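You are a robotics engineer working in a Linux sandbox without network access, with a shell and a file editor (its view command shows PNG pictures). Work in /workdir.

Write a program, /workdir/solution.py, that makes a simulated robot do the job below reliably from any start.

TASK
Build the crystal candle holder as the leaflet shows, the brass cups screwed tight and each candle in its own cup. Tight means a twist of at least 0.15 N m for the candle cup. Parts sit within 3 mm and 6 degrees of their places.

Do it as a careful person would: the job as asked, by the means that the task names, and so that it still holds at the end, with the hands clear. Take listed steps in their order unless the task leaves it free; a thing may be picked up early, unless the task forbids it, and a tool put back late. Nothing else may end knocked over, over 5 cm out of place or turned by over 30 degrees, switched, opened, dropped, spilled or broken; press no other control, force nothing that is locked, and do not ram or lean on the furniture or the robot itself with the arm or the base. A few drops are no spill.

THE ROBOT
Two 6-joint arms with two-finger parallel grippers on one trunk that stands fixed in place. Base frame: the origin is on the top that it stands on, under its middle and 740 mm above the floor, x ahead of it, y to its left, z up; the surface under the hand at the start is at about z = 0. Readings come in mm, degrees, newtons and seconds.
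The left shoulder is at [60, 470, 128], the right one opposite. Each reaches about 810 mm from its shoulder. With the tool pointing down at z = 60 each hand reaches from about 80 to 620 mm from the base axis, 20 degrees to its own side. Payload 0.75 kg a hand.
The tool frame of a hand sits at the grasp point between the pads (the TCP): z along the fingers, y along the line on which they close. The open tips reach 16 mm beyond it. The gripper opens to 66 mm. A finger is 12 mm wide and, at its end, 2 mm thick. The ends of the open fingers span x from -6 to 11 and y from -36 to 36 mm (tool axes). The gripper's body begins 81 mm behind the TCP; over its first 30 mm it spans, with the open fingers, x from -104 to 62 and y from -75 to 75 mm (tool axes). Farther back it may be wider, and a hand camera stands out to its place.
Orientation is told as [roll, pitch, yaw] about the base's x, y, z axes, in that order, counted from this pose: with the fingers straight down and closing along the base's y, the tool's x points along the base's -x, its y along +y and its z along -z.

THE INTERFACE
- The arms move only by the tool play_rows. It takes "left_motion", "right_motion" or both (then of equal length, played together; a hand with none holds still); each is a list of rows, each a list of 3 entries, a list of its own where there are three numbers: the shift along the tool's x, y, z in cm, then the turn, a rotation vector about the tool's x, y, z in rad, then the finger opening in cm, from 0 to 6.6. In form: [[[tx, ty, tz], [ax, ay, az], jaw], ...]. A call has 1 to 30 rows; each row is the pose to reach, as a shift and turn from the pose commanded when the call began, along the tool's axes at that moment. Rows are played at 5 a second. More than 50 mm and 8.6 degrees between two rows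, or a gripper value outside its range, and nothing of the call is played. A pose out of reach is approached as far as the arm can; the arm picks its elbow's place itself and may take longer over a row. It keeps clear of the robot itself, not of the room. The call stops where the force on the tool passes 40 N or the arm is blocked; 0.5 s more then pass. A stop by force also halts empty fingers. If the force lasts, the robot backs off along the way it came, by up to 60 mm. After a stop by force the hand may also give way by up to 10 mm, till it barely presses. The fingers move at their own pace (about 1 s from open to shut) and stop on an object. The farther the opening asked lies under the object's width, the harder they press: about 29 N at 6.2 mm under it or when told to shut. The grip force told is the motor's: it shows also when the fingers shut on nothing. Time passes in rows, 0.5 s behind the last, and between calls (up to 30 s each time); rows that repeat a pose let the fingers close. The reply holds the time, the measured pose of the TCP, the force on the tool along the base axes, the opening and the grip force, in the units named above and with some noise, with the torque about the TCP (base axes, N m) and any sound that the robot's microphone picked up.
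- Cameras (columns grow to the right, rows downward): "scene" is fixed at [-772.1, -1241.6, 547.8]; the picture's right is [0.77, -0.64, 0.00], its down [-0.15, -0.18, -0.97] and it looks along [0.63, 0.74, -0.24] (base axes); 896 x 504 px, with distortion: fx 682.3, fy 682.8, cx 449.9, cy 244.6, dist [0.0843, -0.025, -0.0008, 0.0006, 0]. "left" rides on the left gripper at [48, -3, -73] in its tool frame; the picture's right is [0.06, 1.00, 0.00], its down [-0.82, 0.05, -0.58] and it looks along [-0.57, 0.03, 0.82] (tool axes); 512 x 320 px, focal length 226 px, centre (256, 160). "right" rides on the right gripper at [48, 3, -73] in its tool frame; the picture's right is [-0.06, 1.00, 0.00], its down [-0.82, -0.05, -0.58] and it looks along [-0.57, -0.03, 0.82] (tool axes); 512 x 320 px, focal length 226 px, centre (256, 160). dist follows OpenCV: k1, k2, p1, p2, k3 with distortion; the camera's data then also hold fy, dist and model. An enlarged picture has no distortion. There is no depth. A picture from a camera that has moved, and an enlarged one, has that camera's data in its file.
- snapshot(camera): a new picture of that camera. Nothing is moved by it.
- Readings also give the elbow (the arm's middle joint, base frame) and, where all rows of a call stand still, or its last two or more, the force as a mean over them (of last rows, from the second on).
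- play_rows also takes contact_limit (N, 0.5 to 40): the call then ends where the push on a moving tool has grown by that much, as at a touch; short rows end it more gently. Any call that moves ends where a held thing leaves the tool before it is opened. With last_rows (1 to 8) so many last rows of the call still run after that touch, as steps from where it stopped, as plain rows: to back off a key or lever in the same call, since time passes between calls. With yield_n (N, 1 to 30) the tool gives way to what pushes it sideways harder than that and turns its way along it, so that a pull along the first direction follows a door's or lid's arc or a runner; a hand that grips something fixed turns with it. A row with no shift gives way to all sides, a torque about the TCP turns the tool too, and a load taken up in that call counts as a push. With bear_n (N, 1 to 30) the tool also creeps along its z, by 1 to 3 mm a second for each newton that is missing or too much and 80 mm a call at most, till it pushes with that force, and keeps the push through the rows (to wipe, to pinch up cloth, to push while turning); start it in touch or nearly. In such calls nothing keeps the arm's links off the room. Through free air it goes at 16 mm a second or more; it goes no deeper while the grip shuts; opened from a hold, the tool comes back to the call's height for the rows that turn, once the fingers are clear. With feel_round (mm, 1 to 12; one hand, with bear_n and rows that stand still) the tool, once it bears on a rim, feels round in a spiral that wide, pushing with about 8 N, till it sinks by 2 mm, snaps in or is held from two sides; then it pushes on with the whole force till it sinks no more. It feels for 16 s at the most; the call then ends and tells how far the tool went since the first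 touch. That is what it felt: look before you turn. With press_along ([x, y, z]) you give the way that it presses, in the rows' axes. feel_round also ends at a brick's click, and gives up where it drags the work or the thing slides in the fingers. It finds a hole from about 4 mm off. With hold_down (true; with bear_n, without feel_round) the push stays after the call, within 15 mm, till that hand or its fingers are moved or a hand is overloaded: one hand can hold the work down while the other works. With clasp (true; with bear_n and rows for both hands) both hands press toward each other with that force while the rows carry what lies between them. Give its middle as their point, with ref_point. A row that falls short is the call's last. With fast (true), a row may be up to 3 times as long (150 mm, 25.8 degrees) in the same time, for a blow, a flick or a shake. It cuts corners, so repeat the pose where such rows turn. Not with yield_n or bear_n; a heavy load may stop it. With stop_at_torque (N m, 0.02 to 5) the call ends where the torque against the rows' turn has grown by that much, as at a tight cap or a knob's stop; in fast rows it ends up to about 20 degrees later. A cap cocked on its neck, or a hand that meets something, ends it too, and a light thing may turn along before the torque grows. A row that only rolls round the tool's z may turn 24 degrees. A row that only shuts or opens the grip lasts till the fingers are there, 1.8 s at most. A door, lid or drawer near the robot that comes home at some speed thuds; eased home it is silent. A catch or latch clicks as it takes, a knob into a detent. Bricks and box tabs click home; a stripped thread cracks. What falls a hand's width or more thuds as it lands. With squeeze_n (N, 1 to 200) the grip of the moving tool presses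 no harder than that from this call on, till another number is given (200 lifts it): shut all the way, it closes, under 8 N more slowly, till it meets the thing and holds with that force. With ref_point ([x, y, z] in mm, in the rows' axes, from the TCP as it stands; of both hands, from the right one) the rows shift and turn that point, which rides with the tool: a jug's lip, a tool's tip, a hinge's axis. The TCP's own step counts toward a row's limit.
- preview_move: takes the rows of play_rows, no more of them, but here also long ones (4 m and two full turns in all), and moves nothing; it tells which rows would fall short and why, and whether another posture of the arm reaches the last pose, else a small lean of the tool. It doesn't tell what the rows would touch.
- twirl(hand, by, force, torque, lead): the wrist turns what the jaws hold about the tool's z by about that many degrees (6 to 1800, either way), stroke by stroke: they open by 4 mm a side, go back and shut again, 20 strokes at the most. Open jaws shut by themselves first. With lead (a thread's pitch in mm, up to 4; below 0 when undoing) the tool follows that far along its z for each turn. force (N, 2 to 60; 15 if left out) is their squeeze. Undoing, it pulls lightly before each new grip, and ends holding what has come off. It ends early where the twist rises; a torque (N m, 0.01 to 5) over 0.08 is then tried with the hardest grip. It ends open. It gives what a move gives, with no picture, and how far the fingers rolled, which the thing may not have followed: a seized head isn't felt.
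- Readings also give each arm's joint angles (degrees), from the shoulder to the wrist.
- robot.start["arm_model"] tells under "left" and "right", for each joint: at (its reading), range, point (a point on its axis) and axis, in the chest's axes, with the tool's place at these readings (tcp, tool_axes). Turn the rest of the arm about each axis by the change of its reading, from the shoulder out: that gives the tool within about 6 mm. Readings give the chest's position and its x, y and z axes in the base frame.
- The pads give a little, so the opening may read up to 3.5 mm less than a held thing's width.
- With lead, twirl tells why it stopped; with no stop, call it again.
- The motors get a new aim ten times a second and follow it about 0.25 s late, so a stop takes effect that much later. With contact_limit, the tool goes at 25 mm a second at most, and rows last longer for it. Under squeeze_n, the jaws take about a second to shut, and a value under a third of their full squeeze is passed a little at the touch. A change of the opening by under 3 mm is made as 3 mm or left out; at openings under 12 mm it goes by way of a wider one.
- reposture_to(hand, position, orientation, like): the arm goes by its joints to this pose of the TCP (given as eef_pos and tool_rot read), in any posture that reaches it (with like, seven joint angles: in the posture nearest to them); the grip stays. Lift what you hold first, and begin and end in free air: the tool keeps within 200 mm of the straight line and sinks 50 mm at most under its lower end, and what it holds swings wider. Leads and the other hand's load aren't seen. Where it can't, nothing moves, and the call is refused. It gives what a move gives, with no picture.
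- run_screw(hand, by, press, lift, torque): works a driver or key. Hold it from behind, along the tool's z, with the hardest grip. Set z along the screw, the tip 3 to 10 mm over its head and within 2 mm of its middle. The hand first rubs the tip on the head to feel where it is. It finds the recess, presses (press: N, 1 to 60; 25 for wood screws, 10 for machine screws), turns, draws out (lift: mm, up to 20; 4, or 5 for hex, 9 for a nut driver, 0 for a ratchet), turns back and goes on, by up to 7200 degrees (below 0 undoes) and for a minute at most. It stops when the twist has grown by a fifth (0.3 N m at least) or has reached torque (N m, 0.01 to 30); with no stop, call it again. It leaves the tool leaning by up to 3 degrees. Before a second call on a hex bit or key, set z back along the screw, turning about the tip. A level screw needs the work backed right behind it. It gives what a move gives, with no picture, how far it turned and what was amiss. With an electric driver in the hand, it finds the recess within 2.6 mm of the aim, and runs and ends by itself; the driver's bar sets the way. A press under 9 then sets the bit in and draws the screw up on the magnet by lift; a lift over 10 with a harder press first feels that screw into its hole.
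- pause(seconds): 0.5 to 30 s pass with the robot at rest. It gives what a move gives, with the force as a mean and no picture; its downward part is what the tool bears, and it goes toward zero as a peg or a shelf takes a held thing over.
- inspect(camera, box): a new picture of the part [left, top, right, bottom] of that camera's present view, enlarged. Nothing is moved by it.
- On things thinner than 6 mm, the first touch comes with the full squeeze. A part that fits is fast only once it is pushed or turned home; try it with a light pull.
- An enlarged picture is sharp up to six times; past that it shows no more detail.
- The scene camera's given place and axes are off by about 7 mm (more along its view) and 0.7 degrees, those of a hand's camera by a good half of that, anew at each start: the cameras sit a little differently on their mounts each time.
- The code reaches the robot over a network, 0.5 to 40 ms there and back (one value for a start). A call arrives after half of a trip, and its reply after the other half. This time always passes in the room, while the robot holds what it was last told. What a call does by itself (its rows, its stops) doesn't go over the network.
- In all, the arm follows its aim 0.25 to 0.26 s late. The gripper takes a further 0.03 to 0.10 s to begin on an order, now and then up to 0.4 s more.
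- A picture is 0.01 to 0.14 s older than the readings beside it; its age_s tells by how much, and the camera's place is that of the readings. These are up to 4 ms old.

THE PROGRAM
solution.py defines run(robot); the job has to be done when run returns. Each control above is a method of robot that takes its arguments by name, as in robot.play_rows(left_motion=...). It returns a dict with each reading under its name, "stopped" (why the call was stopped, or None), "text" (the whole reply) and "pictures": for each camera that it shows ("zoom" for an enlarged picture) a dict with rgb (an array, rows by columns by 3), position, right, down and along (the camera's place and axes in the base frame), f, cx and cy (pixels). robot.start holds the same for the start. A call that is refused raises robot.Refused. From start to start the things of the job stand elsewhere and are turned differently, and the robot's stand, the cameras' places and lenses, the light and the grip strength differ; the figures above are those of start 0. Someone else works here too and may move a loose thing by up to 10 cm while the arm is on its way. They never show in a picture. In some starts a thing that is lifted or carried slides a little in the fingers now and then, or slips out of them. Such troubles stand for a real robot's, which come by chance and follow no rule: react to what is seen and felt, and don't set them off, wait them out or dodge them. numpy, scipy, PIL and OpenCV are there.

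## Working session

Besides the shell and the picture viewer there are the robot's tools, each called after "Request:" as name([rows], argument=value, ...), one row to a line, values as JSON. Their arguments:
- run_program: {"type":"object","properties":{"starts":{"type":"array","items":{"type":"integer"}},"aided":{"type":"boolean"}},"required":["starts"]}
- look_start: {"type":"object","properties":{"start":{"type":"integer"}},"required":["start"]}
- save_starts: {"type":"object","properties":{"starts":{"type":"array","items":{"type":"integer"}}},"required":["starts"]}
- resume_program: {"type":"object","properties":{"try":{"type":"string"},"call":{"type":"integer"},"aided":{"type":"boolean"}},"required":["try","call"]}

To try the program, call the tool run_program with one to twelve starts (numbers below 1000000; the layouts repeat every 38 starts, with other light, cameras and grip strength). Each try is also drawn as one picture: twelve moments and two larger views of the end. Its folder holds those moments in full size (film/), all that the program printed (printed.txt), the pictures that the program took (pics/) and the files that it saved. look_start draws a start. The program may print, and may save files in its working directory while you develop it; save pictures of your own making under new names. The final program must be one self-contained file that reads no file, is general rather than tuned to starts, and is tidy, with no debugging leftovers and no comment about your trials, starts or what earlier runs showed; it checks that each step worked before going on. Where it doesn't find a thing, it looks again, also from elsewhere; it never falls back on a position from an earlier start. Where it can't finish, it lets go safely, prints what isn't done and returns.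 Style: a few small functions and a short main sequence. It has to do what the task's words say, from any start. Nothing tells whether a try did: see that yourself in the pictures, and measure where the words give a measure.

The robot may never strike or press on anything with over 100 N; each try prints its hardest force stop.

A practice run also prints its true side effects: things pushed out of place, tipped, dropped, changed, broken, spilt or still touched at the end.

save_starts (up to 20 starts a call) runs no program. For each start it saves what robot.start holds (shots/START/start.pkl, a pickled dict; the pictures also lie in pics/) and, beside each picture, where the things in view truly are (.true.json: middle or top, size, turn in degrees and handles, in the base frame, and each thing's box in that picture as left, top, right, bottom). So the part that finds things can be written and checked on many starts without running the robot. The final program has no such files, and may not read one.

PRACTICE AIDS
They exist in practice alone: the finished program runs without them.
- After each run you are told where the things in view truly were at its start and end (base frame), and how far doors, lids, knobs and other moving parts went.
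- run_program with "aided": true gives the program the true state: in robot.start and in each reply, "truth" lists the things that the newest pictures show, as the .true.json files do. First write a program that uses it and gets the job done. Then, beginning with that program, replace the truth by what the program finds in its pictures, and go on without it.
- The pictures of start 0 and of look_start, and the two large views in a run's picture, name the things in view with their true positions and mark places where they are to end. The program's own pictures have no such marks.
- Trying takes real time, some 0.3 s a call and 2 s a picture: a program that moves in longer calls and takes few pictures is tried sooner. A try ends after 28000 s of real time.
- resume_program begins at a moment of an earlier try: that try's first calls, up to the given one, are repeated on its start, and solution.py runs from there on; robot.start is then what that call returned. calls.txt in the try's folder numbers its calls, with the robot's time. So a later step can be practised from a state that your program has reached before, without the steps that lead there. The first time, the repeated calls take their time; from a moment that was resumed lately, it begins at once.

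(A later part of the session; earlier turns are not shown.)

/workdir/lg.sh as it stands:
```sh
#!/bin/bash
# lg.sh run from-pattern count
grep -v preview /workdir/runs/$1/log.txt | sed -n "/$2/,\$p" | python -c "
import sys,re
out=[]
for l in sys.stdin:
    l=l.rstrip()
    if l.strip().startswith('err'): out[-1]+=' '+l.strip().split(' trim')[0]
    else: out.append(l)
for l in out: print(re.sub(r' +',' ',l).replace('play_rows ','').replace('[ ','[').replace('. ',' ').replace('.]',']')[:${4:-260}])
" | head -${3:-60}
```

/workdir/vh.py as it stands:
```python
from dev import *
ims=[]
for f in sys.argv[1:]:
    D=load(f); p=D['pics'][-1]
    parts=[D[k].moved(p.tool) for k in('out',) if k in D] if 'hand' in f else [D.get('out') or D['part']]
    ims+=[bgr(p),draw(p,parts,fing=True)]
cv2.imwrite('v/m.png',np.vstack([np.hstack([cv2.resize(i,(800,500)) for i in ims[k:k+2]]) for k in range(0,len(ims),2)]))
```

Request:
run_program(starts=[2,4,11,19])

```text
start 2: the program ran to its end; ended at 1882 s after 2049 calls; force stops 0; side effects: none; picture: runs/026_start2/film.png
truly, at the start (base frame, mm): crystal ball middle [104.0, 321.0, 19.0], turned -178.0 degrees; spool spacer middle [276.0, 341.0, 16.0], turned 63.0 degrees; crystal ball middle [467.0, 441.0, 19.0], turned -48.0 degrees; drip dish middle [317.0, -215.0, 16.0], turned -124.0 degrees; green candle middle [220.0, -7.0, 59.0], turned -90.0 degrees; crystal ball middle [287.0, 470.0, 19.0], turned 86.0 degrees; spool spacer middle [84.0, 97.0, 7.0], turned 39.0 degrees; crystal ball middle [388.0, 274.0, 28.0], turned -167.0 degrees; spool spacer middle [257.0, 106.0, 16.0], turned 115.0 degrees; crystal ball middle [390.0, 355.0, 28.0], turned -90.0 degrees; drip dish middle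 [116.0, -66.0, 7.0], turned 55.0 degrees; cream candle middle [220.0, -52.0, 59.0], turned -90.0 degrees; crystal ball middle [508.0, 341.0, 19.0], turned 173.0 degrees; drip dish middle [400.0, -130.0, 16.0], turned -90.0 degrees; pink candle middle [220.0, 38.0, 59.0], turned -90.0 degrees; candle cup middle [235.0, -127.0, 26.0], turned -60.0 degrees
truly, at the end (base frame, mm): crystal ball middle [350.0, 74.0, 166.0], turned 110.0 degrees; spool spacer middle [350.0, 74.0, 88.0], turned 1.0 degrees; crystal ball middle [349.0, 74.0, 114.0], turned -93.0 degrees; drip dish middle [350.0, -25.0, 88.0], turned -159.0 degrees; green candle middle [219.0, -5.0, 59.0], turned -89.0 degrees; crystal ball middle [349.0, 174.0, 114.0], turned 70.0 degrees; spool spacer middle [350.0, 74.0, 140.0], turned -35.0 degrees; crystal ball middle [350.0, 174.0, 62.0], turned -31.0 degrees; spool spacer middle [351.0, 174.0, 88.0], turned 130.0 degrees; crystal ball middle [350.0, 74.0, 62.0], turned -45.0 degrees; drip dish middle [349.0, 74.0, 192.0], turned 130.0 degrees; cream candle middle [220.0, -50.0, 59.0], turned -89.0 degrees; crystal ball middle [349.0, -26.0, 62.0], turned -122.0 degrees; drip dish middle [350.0, 174.0, 140.0], turned -70.0 degrees; pink candle middle [130.0, 1.0, 45.0], turned -78.0 degrees; candle cup middle [350.0, -26.0, 106.0], turned 24.0 degrees
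the candle does not go on
no candle is within reach
no candle is within reach
no candle is within reach
no candle is within reach
no candle is within reach
Stopped, because the candle could not be put on the short rod. Not done: candle on the short rod, candle on the medium rod, candle on the tall rod

start 4: the program ran to its end; ended at 672 s after 771 calls; force stops 0; side effects: none; picture: runs/026_start4/film.png
truly, at the start (base frame, mm): crystal ball middle [361.0, 472.0, 19.0], turned -149.0 degrees; spool spacer middle [291.0, 161.0, 16.0], turned -164.0 degrees; crystal ball middle [183.0, 177.0, 19.0], turned -48.0 degrees; drip dish middle [159.0, -124.0, 7.0], turned 92.0 degrees; green candle middle [270.0, -7.0, 59.0], turned -90.0 degrees; crystal ball middle [360.0, 355.0, 28.0], turned -90.0 degrees; spool spacer middle [176.0, 426.0, 7.0], turned -178.0 degrees; crystal ball middle [339.0, 297.0, 28.0], turned 2.0 degrees; spool spacer middle [534.0, 426.0, 7.0], turned 89.0 degrees; crystal ball middle [440.0, 297.0, 28.0], turned -99.0 degrees; drip dish middle [365.0, -130.0, 16.0], turned -90.0 degrees; cream candle middle [270.0, -52.0, 59.0], turned -90.0 degrees; crystal ball middle [86.0, 206.0, 19.0], turned 53.0 degrees; drip dish middle [450.0, -130.0, 16.0], turned -90.0 degrees; pink candle middle [270.0, 38.0, 59.0], turned -90.0 degrees; candle cup middle [301.0, -208.0, 26.0], turned -90.0 degrees
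truly, at the end (base frame, mm): crystal ball middle [400.0, 75.0, 114.0], turned 152.0 degrees; spool spacer middle [401.0, 74.0, 88.0], turned -44.0 degrees; crystal ball middle [400.0, 175.0, 114.0], turned -61.0 degrees; drip dish middle [159.0, -124.0, 7.0], turned 92.0 degrees; green candle middle [269.0, -7.0, 59.0], turned -91.0 degrees; crystal ball middle [400.0, 176.0, 62.0], turned 30.0 degrees; spool spacer middle [179.0, 425.0, 7.0], turned -179.0 degrees; crystal ball middle [400.0, 75.0, 62.0], turned -57.0 degrees; spool spacer middle [400.0, 175.0, 88.0], turned -46.0 degrees; crystal ball middle [315.0, -10.0, 31.0], turned -85.0 degrees; drip dish middle [365.0, -130.0, 16.0], turned -90.0 degrees; cream candle middle [269.0, -52.0, 59.0], turned -91.0 degrees; crystal ball middle [86.0, 206.0, 19.0], turned 53.0 degrees; drip dish middle [450.0, -130.0, 16.0], turned -90.0 degrees; pink candle middle [270.0, 38.0, 59.0], turned -91.0 degrees; candle cup middle [301.0, -208.0, 26.0], turned -90.0 degrees
the left hand has missed the ball
the left arm was stopped: stopped in row 22 (left hand): the arm was blocked; the commanded pose is now the measured one
reposture_to was refused: it found no way there; nothing moved
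reposture_to was refused: it found no way there; nothing moved
reposture_to was refused: it found no way there; nothing moved
reposture_to was refused: it found no way there; nothing moved
Stopped, because the hands could not be cleared. Not done: spool on the tall rod, ball on the tall rod, dish on the tall rod, dish on the medium rod, dish on the short rod, cup on the short rod, cup on the medium rod, cup on the tall rod, candle on the short rod, candle on the medium rod, candle on the tall rod

start 11: the program ran to its end; ended at 1277 s after 1081 calls; force stops 0; side effects: none; picture: runs/026_start11/film.png
truly, at the start (base frame, mm): crystal ball middle [490.0, 399.0, 19.0], turned 52.0 degrees; spool spacer middle [357.0, 347.0, 13.0], turned 30.0 degrees; crystal ball middle [48.0, 196.0, 19.0], turned -115.0 degrees; drip dish middle [70.0, -108.0, 7.0], turned -117.0 degrees; green candle middle [220.0, -57.0, 59.0], turned -90.0 degrees; crystal ball middle [301.0, 243.0, 28.0], turned 102.0 degrees; spool spacer middle [255.0, 93.0, 16.0], turned 100.0 degrees; spool spacer middle [389.0, 443.0, 7.0], turned 157.0 degrees; crystal ball middle [221.0, 437.0, 19.0], turned -114.0 degrees; drip dish middle [315.0, -180.0, 16.0], turned -90.0 degrees; cream candle middle [220.0, -102.0, 59.0], turned -90.0 degrees; crystal ball middle [438.0, 304.0, 28.0], turned -93.0 degrees; drip dish middle [466.0, -273.0, 8.0], turned -176.0 degrees; pink candle middle [220.0, -12.0, 59.0], turned -90.0 degrees; candle cup middle [200.0, -288.0, 26.0], turned 19.0 degrees; candle cup middle [239.0, -209.0, 26.0], turned -83.0 degrees
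truly, at the end (base frame, mm): crystal ball middle [351.0, 124.0, 62.0], turned 172.0 degrees; spool spacer middle [351.0, 23.0, 88.0], turned -51.0 degrees; crystal ball middle [350.0, 124.0, 114.0], turned -130.0 degrees; drip dish middle [350.0, 123.0, 140.0], turned -164.0 degrees; green candle middle [351.0, 124.0, 201.0], turned -12.0 degrees; crystal ball middle [351.0, 23.0, 62.0], turned 43.0 degrees; spool spacer middle [351.0, 123.0, 88.0], turned -65.0 degrees; crystal ball middle [350.0, 24.0, 166.0], turned -50.0 degrees; spool spacer middle [351.0, 23.0, 140.0], turned -159.0 degrees; crystal ball middle [350.0, 23.0, 114.0], turned 141.0 degrees; drip dish middle [351.0, -76.0, 88.0], turned 30.0 degrees; cream candle middle [350.0, 24.0, 253.0], turned 16.0 degrees; crystal ball middle [350.0, -77.0, 62.0], turned -109.0 degrees; drip dish middle [350.0, 23.0, 192.0], turned -114.0 degrees; pink candle middle [350.0, -76.0, 149.0], turned 165.0 degrees; candle cup middle [351.0, 124.0, 158.0], turned 75.0 degrees
the left arm was stopped: stopped in row 6 (left hand): the held thing left the tool; the commanded pose is now the measured one

start 19: the program ran to its end; ended at 1392 s after 1076 calls; force stops 0; side effects: none; picture: runs/026_start19/film.png
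truly, at the start (base frame, mm): crystal ball middle [396.0, 335.0, 19.0], turned -166.0 degrees; spool spacer middle [166.0, 112.0, 16.0], turned 167.0 degrees; crystal ball middle [2.0, 192.0, 19.0], turned -35.0 degrees; drip dish middle [130.0, -180.0, 16.0], turned -90.0 degrees; green candle middle [120.0, -57.0, 59.0], turned -90.0 degrees; crystal ball middle [380.0, 403.0, 19.0], turned -92.0 degrees; spool spacer middle [241.0, 205.0, 16.0], turned 8.0 degrees; crystal ball middle [198.0, 409.0, 19.0], turned -7.0 degrees; spool spacer middle [127.0, 60.0, 16.0], turned -45.0 degrees; crystal ball middle [-27.0, 278.0, 19.0], turned -150.0 degrees; drip dish middle [291.0, -287.0, 16.0], turned 29.0 degrees; cream candle middle [120.0, -102.0, 59.0], turned -90.0 degrees; crystal ball middle [228.0, 286.0, 28.0], turned 11.0 degrees; drip dish middle [-36.0, -94.0, 7.0], turned -23.0 degrees; pink candle middle [120.0, -12.0, 59.0], turned -90.0 degrees; candle cup middle [174.0, -16.0, 26.0], turned 177.0 degrees
truly, at the end (base frame, mm): crystal ball middle [250.0, -75.0, 62.0], turned -90.0 degrees; spool spacer middle [249.0, 25.0, 88.0], turned 44.0 degrees; crystal ball middle [250.0, 26.0, 62.0], turned 161.0 degrees; drip dish middle [250.0, -74.0, 88.0], turned -60.0 degrees; green candle middle [250.0, 125.0, 201.0], turned 14.0 degrees; crystal ball middle [250.0, 25.0, 114.0], turned -138.0 degrees; spool spacer middle [249.0, 25.0, 140.0], turned 142.0 degrees; crystal ball middle [250.0, 25.0, 166.0], turned -22.0 degrees; spool spacer middle [249.0, 125.0, 88.0], turned -105.0 degrees; crystal ball middle [249.0, 125.0, 114.0], turned -165.0 degrees; drip dish middle [250.0, 25.0, 192.0], turned 73.0 degrees; cream candle middle [250.0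, 25.0, 253.0], turned 30.0 degrees; crystal ball middle [250.0, 125.0, 62.0], turned -3.0 degrees; drip dish middle [250.0, 126.0, 140.0], turned 36.0 degrees; pink candle middle [250.0, -75.0, 149.0], turned -30.0 degrees; candle cup middle [250.0, 25.0, 210.0], turned 117.0 degrees
the right arm has no free way
the right arm has no free way
the right arm has no free way
```

```bash
cd /workdir && for s in 2 4; do echo "== $s"; grep -v '^    ' runs/026_start$s/log.txt | grep -v "stock\|locate" | cut -c1-200 | tail -32; done
```

```text
== 2
RECOVER
  in hand candle [ 4.7 -0.  25.7] ax [-0.28  0.01 -0.96] s 0.38 moved [ 0.75  0.03 -0.92] [ 0.33  3.02 -0.08] world candle [353.4 -25.  186.4] ax [0.04 0.01 1.  ] s 0.38
  in hand candle [ 7.3  0.3 23.1] ax [-0.29 -0.01 -0.96] s 0.48 moved [ 2.6   0.3  -2.54] [-0.97  0.85  0.29] world candle [129.9   1.   65.4] ax [-0.02 -0.    1.  ] s 0.48
  seat candle [129.5  -0.9  42.9] ax [-0.01 -0.04  1.  ] s 0.52 off [-0.47 -0.93 -2.13]
  holder [array([349.47, 172.71, 149.59]), array([349.29,  72.71, 201.59]), array([349.11, -27.29,  97.59])]
  seat candle [348.9 -29.3 148.2] ax [ 0.01 -0.01  1.  ] s 0.03 off [-0.18 -2.03 -0.26]
  !! choose: no candle is within reach
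  !! choose: no candle is within reach
RECOVER
  holder [array([349.35, 172.59, 149.59]), array([349.21,  72.59, 201.59]), array([349.07, -27.41,  97.59])]
  seat candle [349.3 -28.5 149.2] ax [-0.    0.02  1.  ] s 0.10 off [ 0.2  -1.08  0.69]
  !! choose: no candle is within reach
  !! choose: no candle is within reach
RECOVER
  holder [array([349.38, 172.63, 149.59]), array([349.29,  72.63, 201.59]), array([349.2 , -27.37,  97.59])]
  seat candle [348.8 -28.7 147.4] ax [ 0.02 -0.01  1.  ] s 0.08 off [-0.38 -1.29 -1.05]
  !! choose: no candle is within reach
  !! choose: no candle is within reach
RECOVER
  holder [array([349.44, 172.78, 149.59]), array([349.3 ,  72.78, 201.59]), array([349.16, -27.22,  97.59])]
  seat candle [352.4 -30.5 146.8] ax [0.01 0.01 1.  ] s 0.07 off [ 3.22 -3.3  -1.68]
  !! choose: no candle is within reach
  !! choose: no candle is within reach
RECOVER
  holder [array([349.69, 172.86, 149.59]), array([349.44,  72.86, 201.59]), array([349.18, -27.14,  97.59])]
  seat candle [350.  -26.9 149.6] ax [ 0.02 -0.01  1.  ] s 0.05 off [0.78 0.26 1.06]
  !! choose: no candle is within reach
  !! choose: no candle is within reach
RECOVER
  holder [array([349.57, 172.64, 149.59]), array([349.38,  72.64, 201.59]), array([349.19, -27.36,  97.59])]
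  seat candle [349.4 -26.9 150.5] ax [-0.01 -0.01  1.  ] s 0.06 off [0.24 0.46 2.05]
  !! assemble: the candle could not be put on the short rod
== 4
STEP ball short call 405 real 321
  plan 0.99 left ball [372.3 280.9  28. ] ax [0. 0. 1.] s 0.38 slant 15 -> [399.2 -26.3  61.5]
  in hand ball [-0.4  0.4  6.4] ax [-0.14 -0.01 -0.99] s 0.39 moved [-0.71  0.37  0.13] [-0.37 -7.02  0.13] world ball [396.8 -26.2 134.3] ax [-0.12  0.03  0.99] s 0.39
  seat ball [398.4 -24.7  63.9] ax [-0.02 -0.    1.  ] s 0.19 off [-0.83  1.59  2.39]
STEP spool tall call 449 real 396
  plan 0.36 left spool [290.1 159.7  16.3] ax [0. 0. 1.] s 0.50 slant 35 -> [399.1  73.7  87.5]
  !! take: the left arm was stopped: stopped in row 22 (left hand): the arm was blocked; the commanded pose is now the measured one
RECOVER
  holder [array([399.32, 173.78, 149.58]), array([399.54,  73.78, 201.58]), array([399.75, -26.22,  97.58])]
  seat spool [399.3  73.9  81.2] ax [ 0.02 -0.03  1.  ] s 0.02 off [-0.2   0.09 -6.25]
  plan 0.36 left spool [290.3 159.8  16.2] ax [0. 0. 1.] s 0.49 slant 35 -> [399.5  73.8  87.5]
  in hand spool [ 2.   0.3 13.6] ax [-0.58  0.   -0.82] s 0.45 moved [-0.92  0.25  1.22] [ 0.34  0.06 -0.24] world spool [399.9  74.7 229.3] ax [-0.01  0.02  1.  ] s 0.45
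  seat spool [399.3  73.1  88.7] ax [0.   0.01 1.  ] s 0.40 off [-0.22 -0.7   1.18]
STEP spool medium call 665 real 580
  plan 0.62 left spool [533.2 425.1   6.8] ax [0. 0. 1.] s 0.40 slant 0 -> [399.3 173.8  87.5]
  in hand spool [-0.   0.3 12.3] ax [ 0.03 -0.01 -1.  ] s 0.47 moved [0.27 0.32 1.01] [-0.51 -1.4   0.  ] world spool [400.4 173.3 174.3] ax [-0.03  0.    1.  ] s 0.47
  seat spool [399.1 174.4  88.3] ax [0.01 0.01 1.  ] s 0.44 off [-0.18  0.62  0.8 ]
STEP ball tall call 690 real 617
  plan 0.95 left ball [360.  470.7  18.6] ax [0. 0. 1.] s 0.24 slant 35 -> [399.5  73.8 113.5]
  in hand ball [-0.3  0.2  5.9] ax [-0.59  0.01 -0.81] s 0.36 moved [ 0.1   0.2  -0.42] [ 0.74  0.76 -0.52] world ball [400.4  70.7 244.1] ax [0.01 0.02 1.  ] s 0.36
  seat ball [399.7  74.5 113.6] ax [0.02 0.03 1.  ] s 0.42 off [0.18 0.7  0.07]
STEP ball medium call 717 real 650
  plan 0.99 left ball [181.9 176.2  18.7] ax [0. 0. 1.] s 0.19 slant 15 -> [399.3 173.8 113.5]
  in hand ball [-1.   0.3  5.2] ax [-0.16  0.01 -0.99] s 0.37 moved [-0.77  0.25  0.99] [ 0.56 -6.1  -0.15] world ball [400.3 173.1 187.6] ax [-0.11  0.04  0.99] s 0.37
  in hand ball [-0.8  0.2  5. ] ax [-0.09  0.03 -1.  ] s 0.33 moved [ 0.15 -0.03 -0.16] [ 0.98 -3.58 -0.19] world ball [396.6 174.4 180.7] ax [-0.05  0.03  1.  ] s 0.33
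  seat ball [399.1 174.1 114.7] ax [0.02 0.02 1.  ] s 0.45 off [-0.22  0.29  1.2 ]
STEP spool tall call 744 real 681
  plan 0.40 left spool [175.  424.5   7.2] ax [0. 0. 1.] s 0.39 slant 30 -> [399.5  73.8 139.5]
  !! take: reposture_to was refused: it found no way there; nothing moved
RECOVER
  !! recover: the hands could not be cleared
  !! assemble: the hands could not be cleared
```

View /workdir/runs/026_start2/film.png

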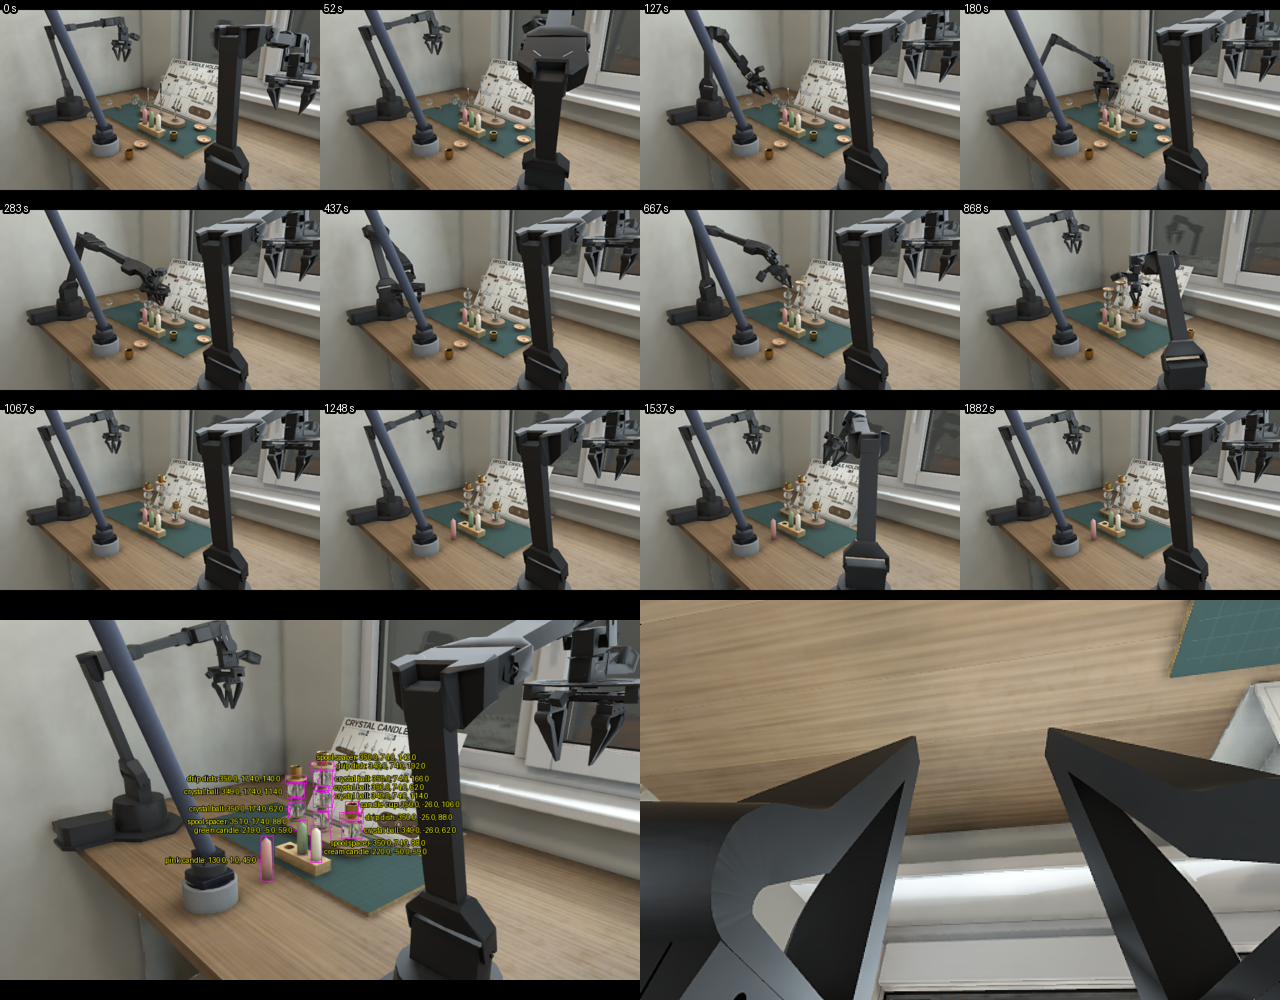

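```bash
cd /workdir && ./lg.sh 026_start2 "STEP candle short" 34 230; echo; ./lg.sh 026_start4 "STEP ball medium call 2" 200 230 | sed -n '1,400p' | grep -n "" | sed -n '1,22p'
```

```text
STEP candle short call 968 real 1579
 #969 t1166 l pause {'seconds': 0.5} r0 p[349.2 73.2 272.5] q[-54 34 30 0 115 -110] F[-4.5 6.2 -4.5] M[-0.04 -0.05 0.01] w44.1
 #970 t1166 l reposture_to r0 p[349.6 72.6 273.3] q[-54 34 30 0 115 -110] F[3.2 -3.8 2.4] M[0.07 0.01 0 ] w44.1
 #971 t1167 r pause {'seconds': 0.5} r0 p[344.9 -474.5 314.8] q[-0 -15 90 0 100 0] F[-0.1 -0.1 -0.1] M[-0.03 0.02 0 ] w44.1
 #972 t1168 r reposture_to r0 p[344.2 -474.6 315 ] q[-0 -15 90 0 100 0] F[-1.4 -0.7 -2.1] M[-0.03 -0.07 0.02] w44.1
 plan 0.99 left candle [219.5 36.4 59.3] ax [0 0 1] s 0.43 slant 15 -> [349.7 -26.6 148.5]
 #974 t1176 l r27 p[229.4 52 154 ] q[-63 13 89 -13 70 59] F[0.2 -0.4 0.9] M[0 -0.02 0.04] w35.1 err [1 0.1 6 ]
 locate candle [219.6 36.5 58.9] ax [0 0 1] s 0.39 moved [0.15 0.01 -0.35]
 #976 t1178 l r4 p[224.6 42.9 108.7] q[-64 16 93 -14 62 60] F[-0.3 -0.8 1.6] M[0.04 0.03 0.01] w35.1 err [1.2 -0 -0.2]
 locate candle [219.5 36.3 58.8] ax [0 0 1] s 0.36 moved [-0.16 -0.17 -0.16]
 #978 t1179 l r4 p[220.8 37 85.4] q[-64 19 94 -14 59 60] F[-0.1 -0.2 2.1] M[0.09 0.03 0.03] w35.1 err [0.8 -0.2 0.8]
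 #979 t1180 l {'squeeze_n': 200} r1 p[219.6 37.4 83.8] q[-65 19 94 -14 60 60] F[0.2 1.4 2.6] M[0.01 0 -0.01] w18.8
 #980 t1182 l r5 p[217.7 38.5 115.2] q[-65 17 90 -13 66 59] F[0.2 -0.1 -2.8] M[-0.04 0 -0.02] w18.8 err [-2.3 1.3 -4.4]
 #982 t1185 l r15 p[348.4 -27 212.2] q[-63 41 31 8 94 -33] F[-3.7 6.9 -2.8] M[0.02 0.02 -0.1 ] w18.8 err [-0.5 -0.9 4.1]
 in hand candle [4 -0.1 26.6] ax [-0.23 0 -0.97] s 0.40 moved [-1.53 -0.06 2.17] [0.16 -1.65 -0.04] world candle [351 -28.6 185.5] ax [-0.03 0.02 1 ] s 0.40
 #984 t1187 l r3 p[347.9 -25 201.7] q[-62 42 32 7 95 -33] F[1.4 -2.2 1.1] M[0.06 0.02 -0.02] w18.8 err [0.1 0.4 -0.2]
 #985 t1188 l r2 p[349.2 -24.9 194.7] q[-62 41 35 7 93 -34] F[3.8 -8.7 2.4] M[0.06 0 -0.02] w18.8 err [1.4 0.6 -2.2]
 #986 t1189 l r1 p[347.6 -24.2 197.9] q[-62 41 34 7 93 -34] F[-2.6 7 -3.8] M[-0.05 0.02 -0.01] w18.8 err [-0.2 1.3 1 ]
 #987 t1189 l r1 p[347.6 -24.9 198.5] q[-63 41 34 7 94 -33] F[-4.5 7.7 -3.5] M[-0.03 -0.07 0.06] w18.8 err [-0.2 0.6 1.6]
 #988 t1190 l r1 p[348 -25.8 197 ] q[-63 41 34 7 93 -33] F[-2 6.1 -1.5] M[-0.04 -0.04 -0.02] w18.8 err [0.2 -0.3 0.1]
 #989 t1191 l r2 p[347.9 -26.4 192.5] q[-63 41 35 7 92 -33] F[5.7 -8.5 2.4] M[0.06 0.04 -0.06] w18.8 err [0.1 -0.9 -1.4]
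 #990 t1192 l r1 p[347.7 -26.1 192.5] q[-63 40 36 7 92 -33] F[4.8 -8.3 2.7] M[0.05 0.02 -0.06] w18.8 err [-0.1 -0.6 1.6]
 #991 t1193 l r3 p[347.7 -25.5 192.5] q[-63 40 37 7 91 -34] F[2.4 -4.7 3.6] M[0.08 -0.07 -0.07] w18.8 err [-0.1 -0 5.6]
FEEL
 #992 t1210 l {'bear_n': 4, 'feel_round': 5, 'press_along': [0.26817429946698845, 0.03327601710036127, 0.9627955399727017]} r1 p[352.1 -24.9 191.4] q[-62 39 39 7 89 -33] F[-4.1 7.7 3.6] M[0.12 0.06 0.07] w18.8 ['the left tool went
 #993 t1211 l pause {'seconds': 0.5} r0 p[352.8 -25.2 191.3] q[-62 39 39 7 89 -33] F[-4.8 6.1 2 ] M[0.09 0.12 0.11] w18.8
 #994 t1212 l reposture_to r0 p[352.8 -25 193.3] q[-62 39 38 7 90 -33] F[-2.4 5.7 -2.8] M[-0.05 -0.02 0.02] w18.8
 !! put: the candle does not go on
RECOVER
 #995 t1213 l pause {'seconds': 0.5} r0 p[352.8 -25 193.8] q[-62 39 38 7 90 -33] F[-2.1 4.2 -3.3] M[-0.06 0.01 0.04] w18.8
 #996 t1214 l reposture_to r0 p[352.6 -24.4 197.3] q[-62 39 37 7 90 -33] F[-3 5.9 -2.6] M[-0.06 0 0.03] w18.8
 #997 t1214 l r2 p[352 -23.5 212.4] q[-62 40 33 7 93 -33] F[-3.9 7 -4.1] M[-0.06 0.03 0.03] w18.8 err [-0.5 0.9 2.6]
 in hand candle [4.7 -0 25.7] ax [-0.28 0.01 -0.96] s 0.38 moved [0.75 0.03 -0.92] [0.33 3.02 -0.08] world candle [353.4 -25 186.4] ax [0.04 0.01 1 ] s 0.38
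 #1000 t1220 l r18 p[129.4 0.8 89.6] q[-79 17 96 -9 52 29] F[-0.1 -0.3 1.9] M[0.04 -0.01 0.05] w18.8 err [-1.1 -1.9 3.7]
```

```bash
cd /workdir && grep -v '^    ' runs/026_start4/log.txt | cut -c1-180 | head -60 | grep -v "stock \(dish\|cup\|spool\)"
```

```text
marks 1154
calibrate 1.0
marks 1254
calibrate 0.999
errors [[0.00904, 0.0044, 0.00164, -0.03118, 0.00218, 0.02756, 0.9042, -0.60032, 0.69473, 0.21289, -0.91964, -3.80001, -0.00365, 0.00398, 0.00093, -0.00134, -0.00443], [0.01319, -0
  stock ball [439.1 295.6  28.2] ax [0. 0. 1.] s 0.40
  stock ball [358.9 353.7  28.5] ax [0. 0. 1.] s 0.37
  stock ball [337.9 295.8  28.3] ax [0. 0. 1.] s 0.36
  stock ball [359.9 470.1  18.7] ax [0. 0. 1.] s 0.23
  stock ball [181.8 175.6  18.9] ax [0. 0. 1.] s 0.17
  stock ball [ 84.6 204.9  18.7] ax [0. 0. 1.] s 0.14
  stock green candle [269.1  -8.4  59.5] ax [0. 0. 1.] s 0.40
  stock cream candle [269.2 -53.4  59.5] ax [0. 0. 1.] s 0.44
  stock pink candle [269.1  36.8  59.6] ax [0. 0. 1.] s 0.45
rods [array([399.1 , 173.62, 149.58]), array([399.17,  73.62, 201.58]), array([399.24, -26.38,  97.58])] candles {'green': array([269.05,  -8.36,  59.52]), 'cream': array([269.17, 
STEP ball tall call 156 real 126
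  plan 0.58 left ball [337.9 295.8  28.3] ax [0. 0. 1.] s 0.36 slant 55 -> [399.2  73.6  61.5]
  locate ball [338.2 296.   28. ] ax [0. 0. 1.] s 0.52 moved [ 0.34  0.18 -0.29]
  locate ball [338.2 296.   27.8] ax [0. 0. 1.] s 0.45 moved [ 0.02  0.01 -0.14]
  in hand ball [-0.1  0.5  5.4] ax [-0.83 -0.   -0.56] s 0.38 moved [-0.39  0.54  0.17] [-0.15  0.55  0.21] world ball [399.3  70.6 238.1] ax [ 0.   -0.01  1.  ] s 0.38
  seat ball [400.3  74.   62.2] ax [-0.02  0.03  1.  ] s 0.36 off [1.17 0.39 0.71]
STEP ball medium call 184 real 169
  plan 0.95 left ball [439.1 295.6  28.2] ax [0. 0. 1.] s 0.40 slant 35 -> [399.1 173.6  61.5]
  locate ball [439.3 297.   26.3] ax [0. 0. 1.] s 0.38 moved [ 0.17  1.43 -1.93]
  locate ball [438.8 296.7  25.6] ax [0. 0. 1.] s 0.20 moved [-0.48 -0.32 -0.63]
  !! take: the left hand has missed the ball
RECOVER
  holder [array([398.99, 173.67, 149.58]), array([399.11,  73.67, 201.58]), array([399.22, -26.33,  97.58])]
  seat ball [397.9 175.5  54.5] ax [-0.01  0.07  1.  ] s 0.12 off [-1.04  1.82 -6.97]
  stock ball [372.3 280.9  28. ] ax [0. 0. 1.] s 0.38
  stock ball [359.  353.7  27.8] ax [0. 0. 1.] s 0.36
  stock ball [360.  469.8  18.9] ax [0. 0. 1.] s 0.21
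  stock ball [181.9 175.7  18.9] ax [0. 0. 1.] s 0.17
  stock ball [ 84.9 206.3  19. ] ax [0. 0. 1.] s 0.14
  stock green candle [269.1  -8.1  59.2] ax [0. 0. 1.] s 0.40
  stock cream candle [269.1 -53.2  59.5] ax [0. 0. 1.] s 0.43
  stock pink candle [269.1  37.   59.5] ax [0. 0. 1.] s 0.44
  plan 0.95 left ball [359.  353.7  27.8] ax [0. 0. 1.] s 0.36 slant 35 -> [399.  173.7  61.5]
  locate ball [358.7 353.8  28.2] ax [0. 0. 1.] s 0.46 moved [-0.33  0.09  0.42]
  locate ball [358.7 353.7  27.9] ax [0. 0. 1.] s 0.37 moved [ 0.05 -0.1  -0.34]
  in hand ball [-0.4  0.3  5.1] ax [-0.6 -0.  -0.8] s 0.31 moved [-0.45  0.29  0.43] [-0.03  1.52  0.02] world ball [401.2 171.3 187.9] ax [ 0.02 -0.    1.  ] s 0.31
  seat ball [398.6 175.1  62.2] ax [-0.01  0.01  1.  ] s 0.33 off [-0.36  1.41  0.67]
```

```bash
cd /workdir && ls runs/026_start4/looks | head -20 | tr '\n' ' '; python vh.py runs/026_start2/looks/0983_hand.pkl runs/026_start2/looks/0998_hand.pkl $(ls runs/026_start4/looks/019*_locate.pkl) && ./lg.sh 026_start4 "STEP ball medium call 184" 22 200
```

```text
0163_locate.pkl 0165_locate.pkl 0171_hand.pkl 0184_seat.pkl 0192_locate.pkl 0194_locate.pkl 0380_locate.pkl 0382_locate.pkl 0389_hand.pkl 0405_seat.pkl 0412_locate.pkl 0414_locate.pkl 0425_hand.pkl 0449_seat.pkl 0636_locate.pkl 0638_locate.pkl 0654_hand.pkl 0665_seat.pkl 0672_locate.pkl 0674_locate.pkl STEP ball medium call 184 real 169
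 #185 t149 l pause {'seconds': 0.5} r0 p[365.1 94.8 89.9] q[-62 12 122 103 26 -123] F[1.3 -2.5 -1.1] M[-0.03 0.01 -0.02] w59.2
 #186 t150 l reposture_to r0 p[365.2 94.9 90 ] q[-62 12 122 103 26 -123] F[0.1 0.2 -2 ] M[-0.03 0.05 0.02] w59.2
 #187 t151 r pause {'seconds': 0.5} r0 p[348 -473.9 313.2] q[-0 -15 90 0 100 -0] F[0.8 0.2 0.7] M[-0.01 0.05 0.02] w66.1
 #188 t152 r reposture_to r0 p[348 -473.9 313.3] q[-0 -15 90 0 100 -0] F[0.4 -0.4 -0.5] M[-0.01 -0.03 0.04] w66.1
 plan 0.95 left ball [439.1 295.6 28.2] ax [0 0 1] s 0.40 slant 35 -> [399.1 173.6 61.5]
 #190 t161 l r30 p[462.1 249.1 270 ] q[-20 28 45 -21 114 98] F[-7.2 2.1 -4.7] M[0.06 -0.04 0.03] w59.2
 #191 t163 l r8 p[476 316.3 91.4] q[-11 38 66 -21 102 138] F[2 -1.1 1.3] M[-0.04 0.1 0.03] w59.2 err [1.6 0.4 5.1]
 locate ball [439.3 297 26.3] ax [0 0 1] s 0.38 moved [0.17 1.43 -1.93]
 #193 t164 l r4 p[455.9 307.4 50.3] q[-12 37 76 -21 94 140] F[5.4 -0.1 -1.3] M[0.1 0 0 ] w59.2 err [1.2 1.5 -1.3]
 locate ball [438.8 296.7 25.6] ax [0 0 1] s 0.20 moved [-0.48 -0.32 -0.63]
 #195 t166 l r4 p[441 297.1 29.7] q[-14 37 81 -21 89 141] F[5.2 -1.5 -2 ] M[0.07 -0.02 0.01] w59.2 err [-0.8 -1.3 -0.8]
 #196 t166 l r1 p[439.6 297.5 30.9] q[-14 37 81 -21 90 141] F[-3.5 -0.1 -0.3] M[0.04 -0.07 0.04] w59.2 err [-2.2 -0.9 0.4]
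 #197 t167 l r1 p[441.5 297.2 31.1] q[-14 37 80 -21 89 141] F[-3.2 -0.3 1 ] M[-0.06 0.05 -0.02] w59.2 err [-0.3 -1.2 0.6]
 #198 t168 l r1 p[441.6 298 31.1] q[-14 37 80 -21 89 141] F[-3.6 -0.2 -0.8] M[-0.03 0.01 0 ] w59.2 err [-0.2 -0.4 0.6]
 #199 t169 l {'squeeze_n': 200} r1 p[441.8 298.1 31.1] q[-14 37 80 -21 89 141] F[-1.3 1.3 -0.4] M[-0.01 0 -0.01] w0.0
 !! take: the left hand has missed the ball
RECOVER
 #200 t170 l pause {'seconds': 0.5} r0 p[441.8 298.2 31.1] q[-14 37 80 -21 89 141] F[-0.9 0.3 -0.3] M[-0.02 0 -0.01] w0.0
 #201 t171 l reposture_to r0 p[441.7 298.2 31.2] q[-14 37 80 -21 89 141] F[-0.1 -0.1 -1.5] M[0 -0.04 -0.01] w0.0
 #202 t173 l r1 p[441.4 298.3 31.8] q[-14 37 80 -21 90 141] F[-2.1 0.2 -0.7] M[0.01 -0.06 0.03] w58.3
 #203 t174 l r5 p[463 310.6 70.5] q[-12 37 72 -21 98 140] F[-4.4 0.4 0 ] M[-0.09 -0.03 0 ] w58.3 err [-0.8 -0.6 1.9]Traceback (most recent call last):
  File "<string>", line 8, in <module>
    for l in out: print(re.sub(r' +',' ',l).replace('play_rows ','').replace('[ ','[').replace('. ',' ').replace('.]',']')[:200])
                  ~~~~~^^^^^^^^^^^^^^^^^^^^^^^^^^^^^^^^^^^^^^^^^^^^^^^^^^^^^^^^^^^^^^^^^^^^^^^^^^^^^^^^^^^^^^^^^^^^^^^^^^^^^^^^^^
BrokenPipeError: [Errno 32] Broken pipe
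```

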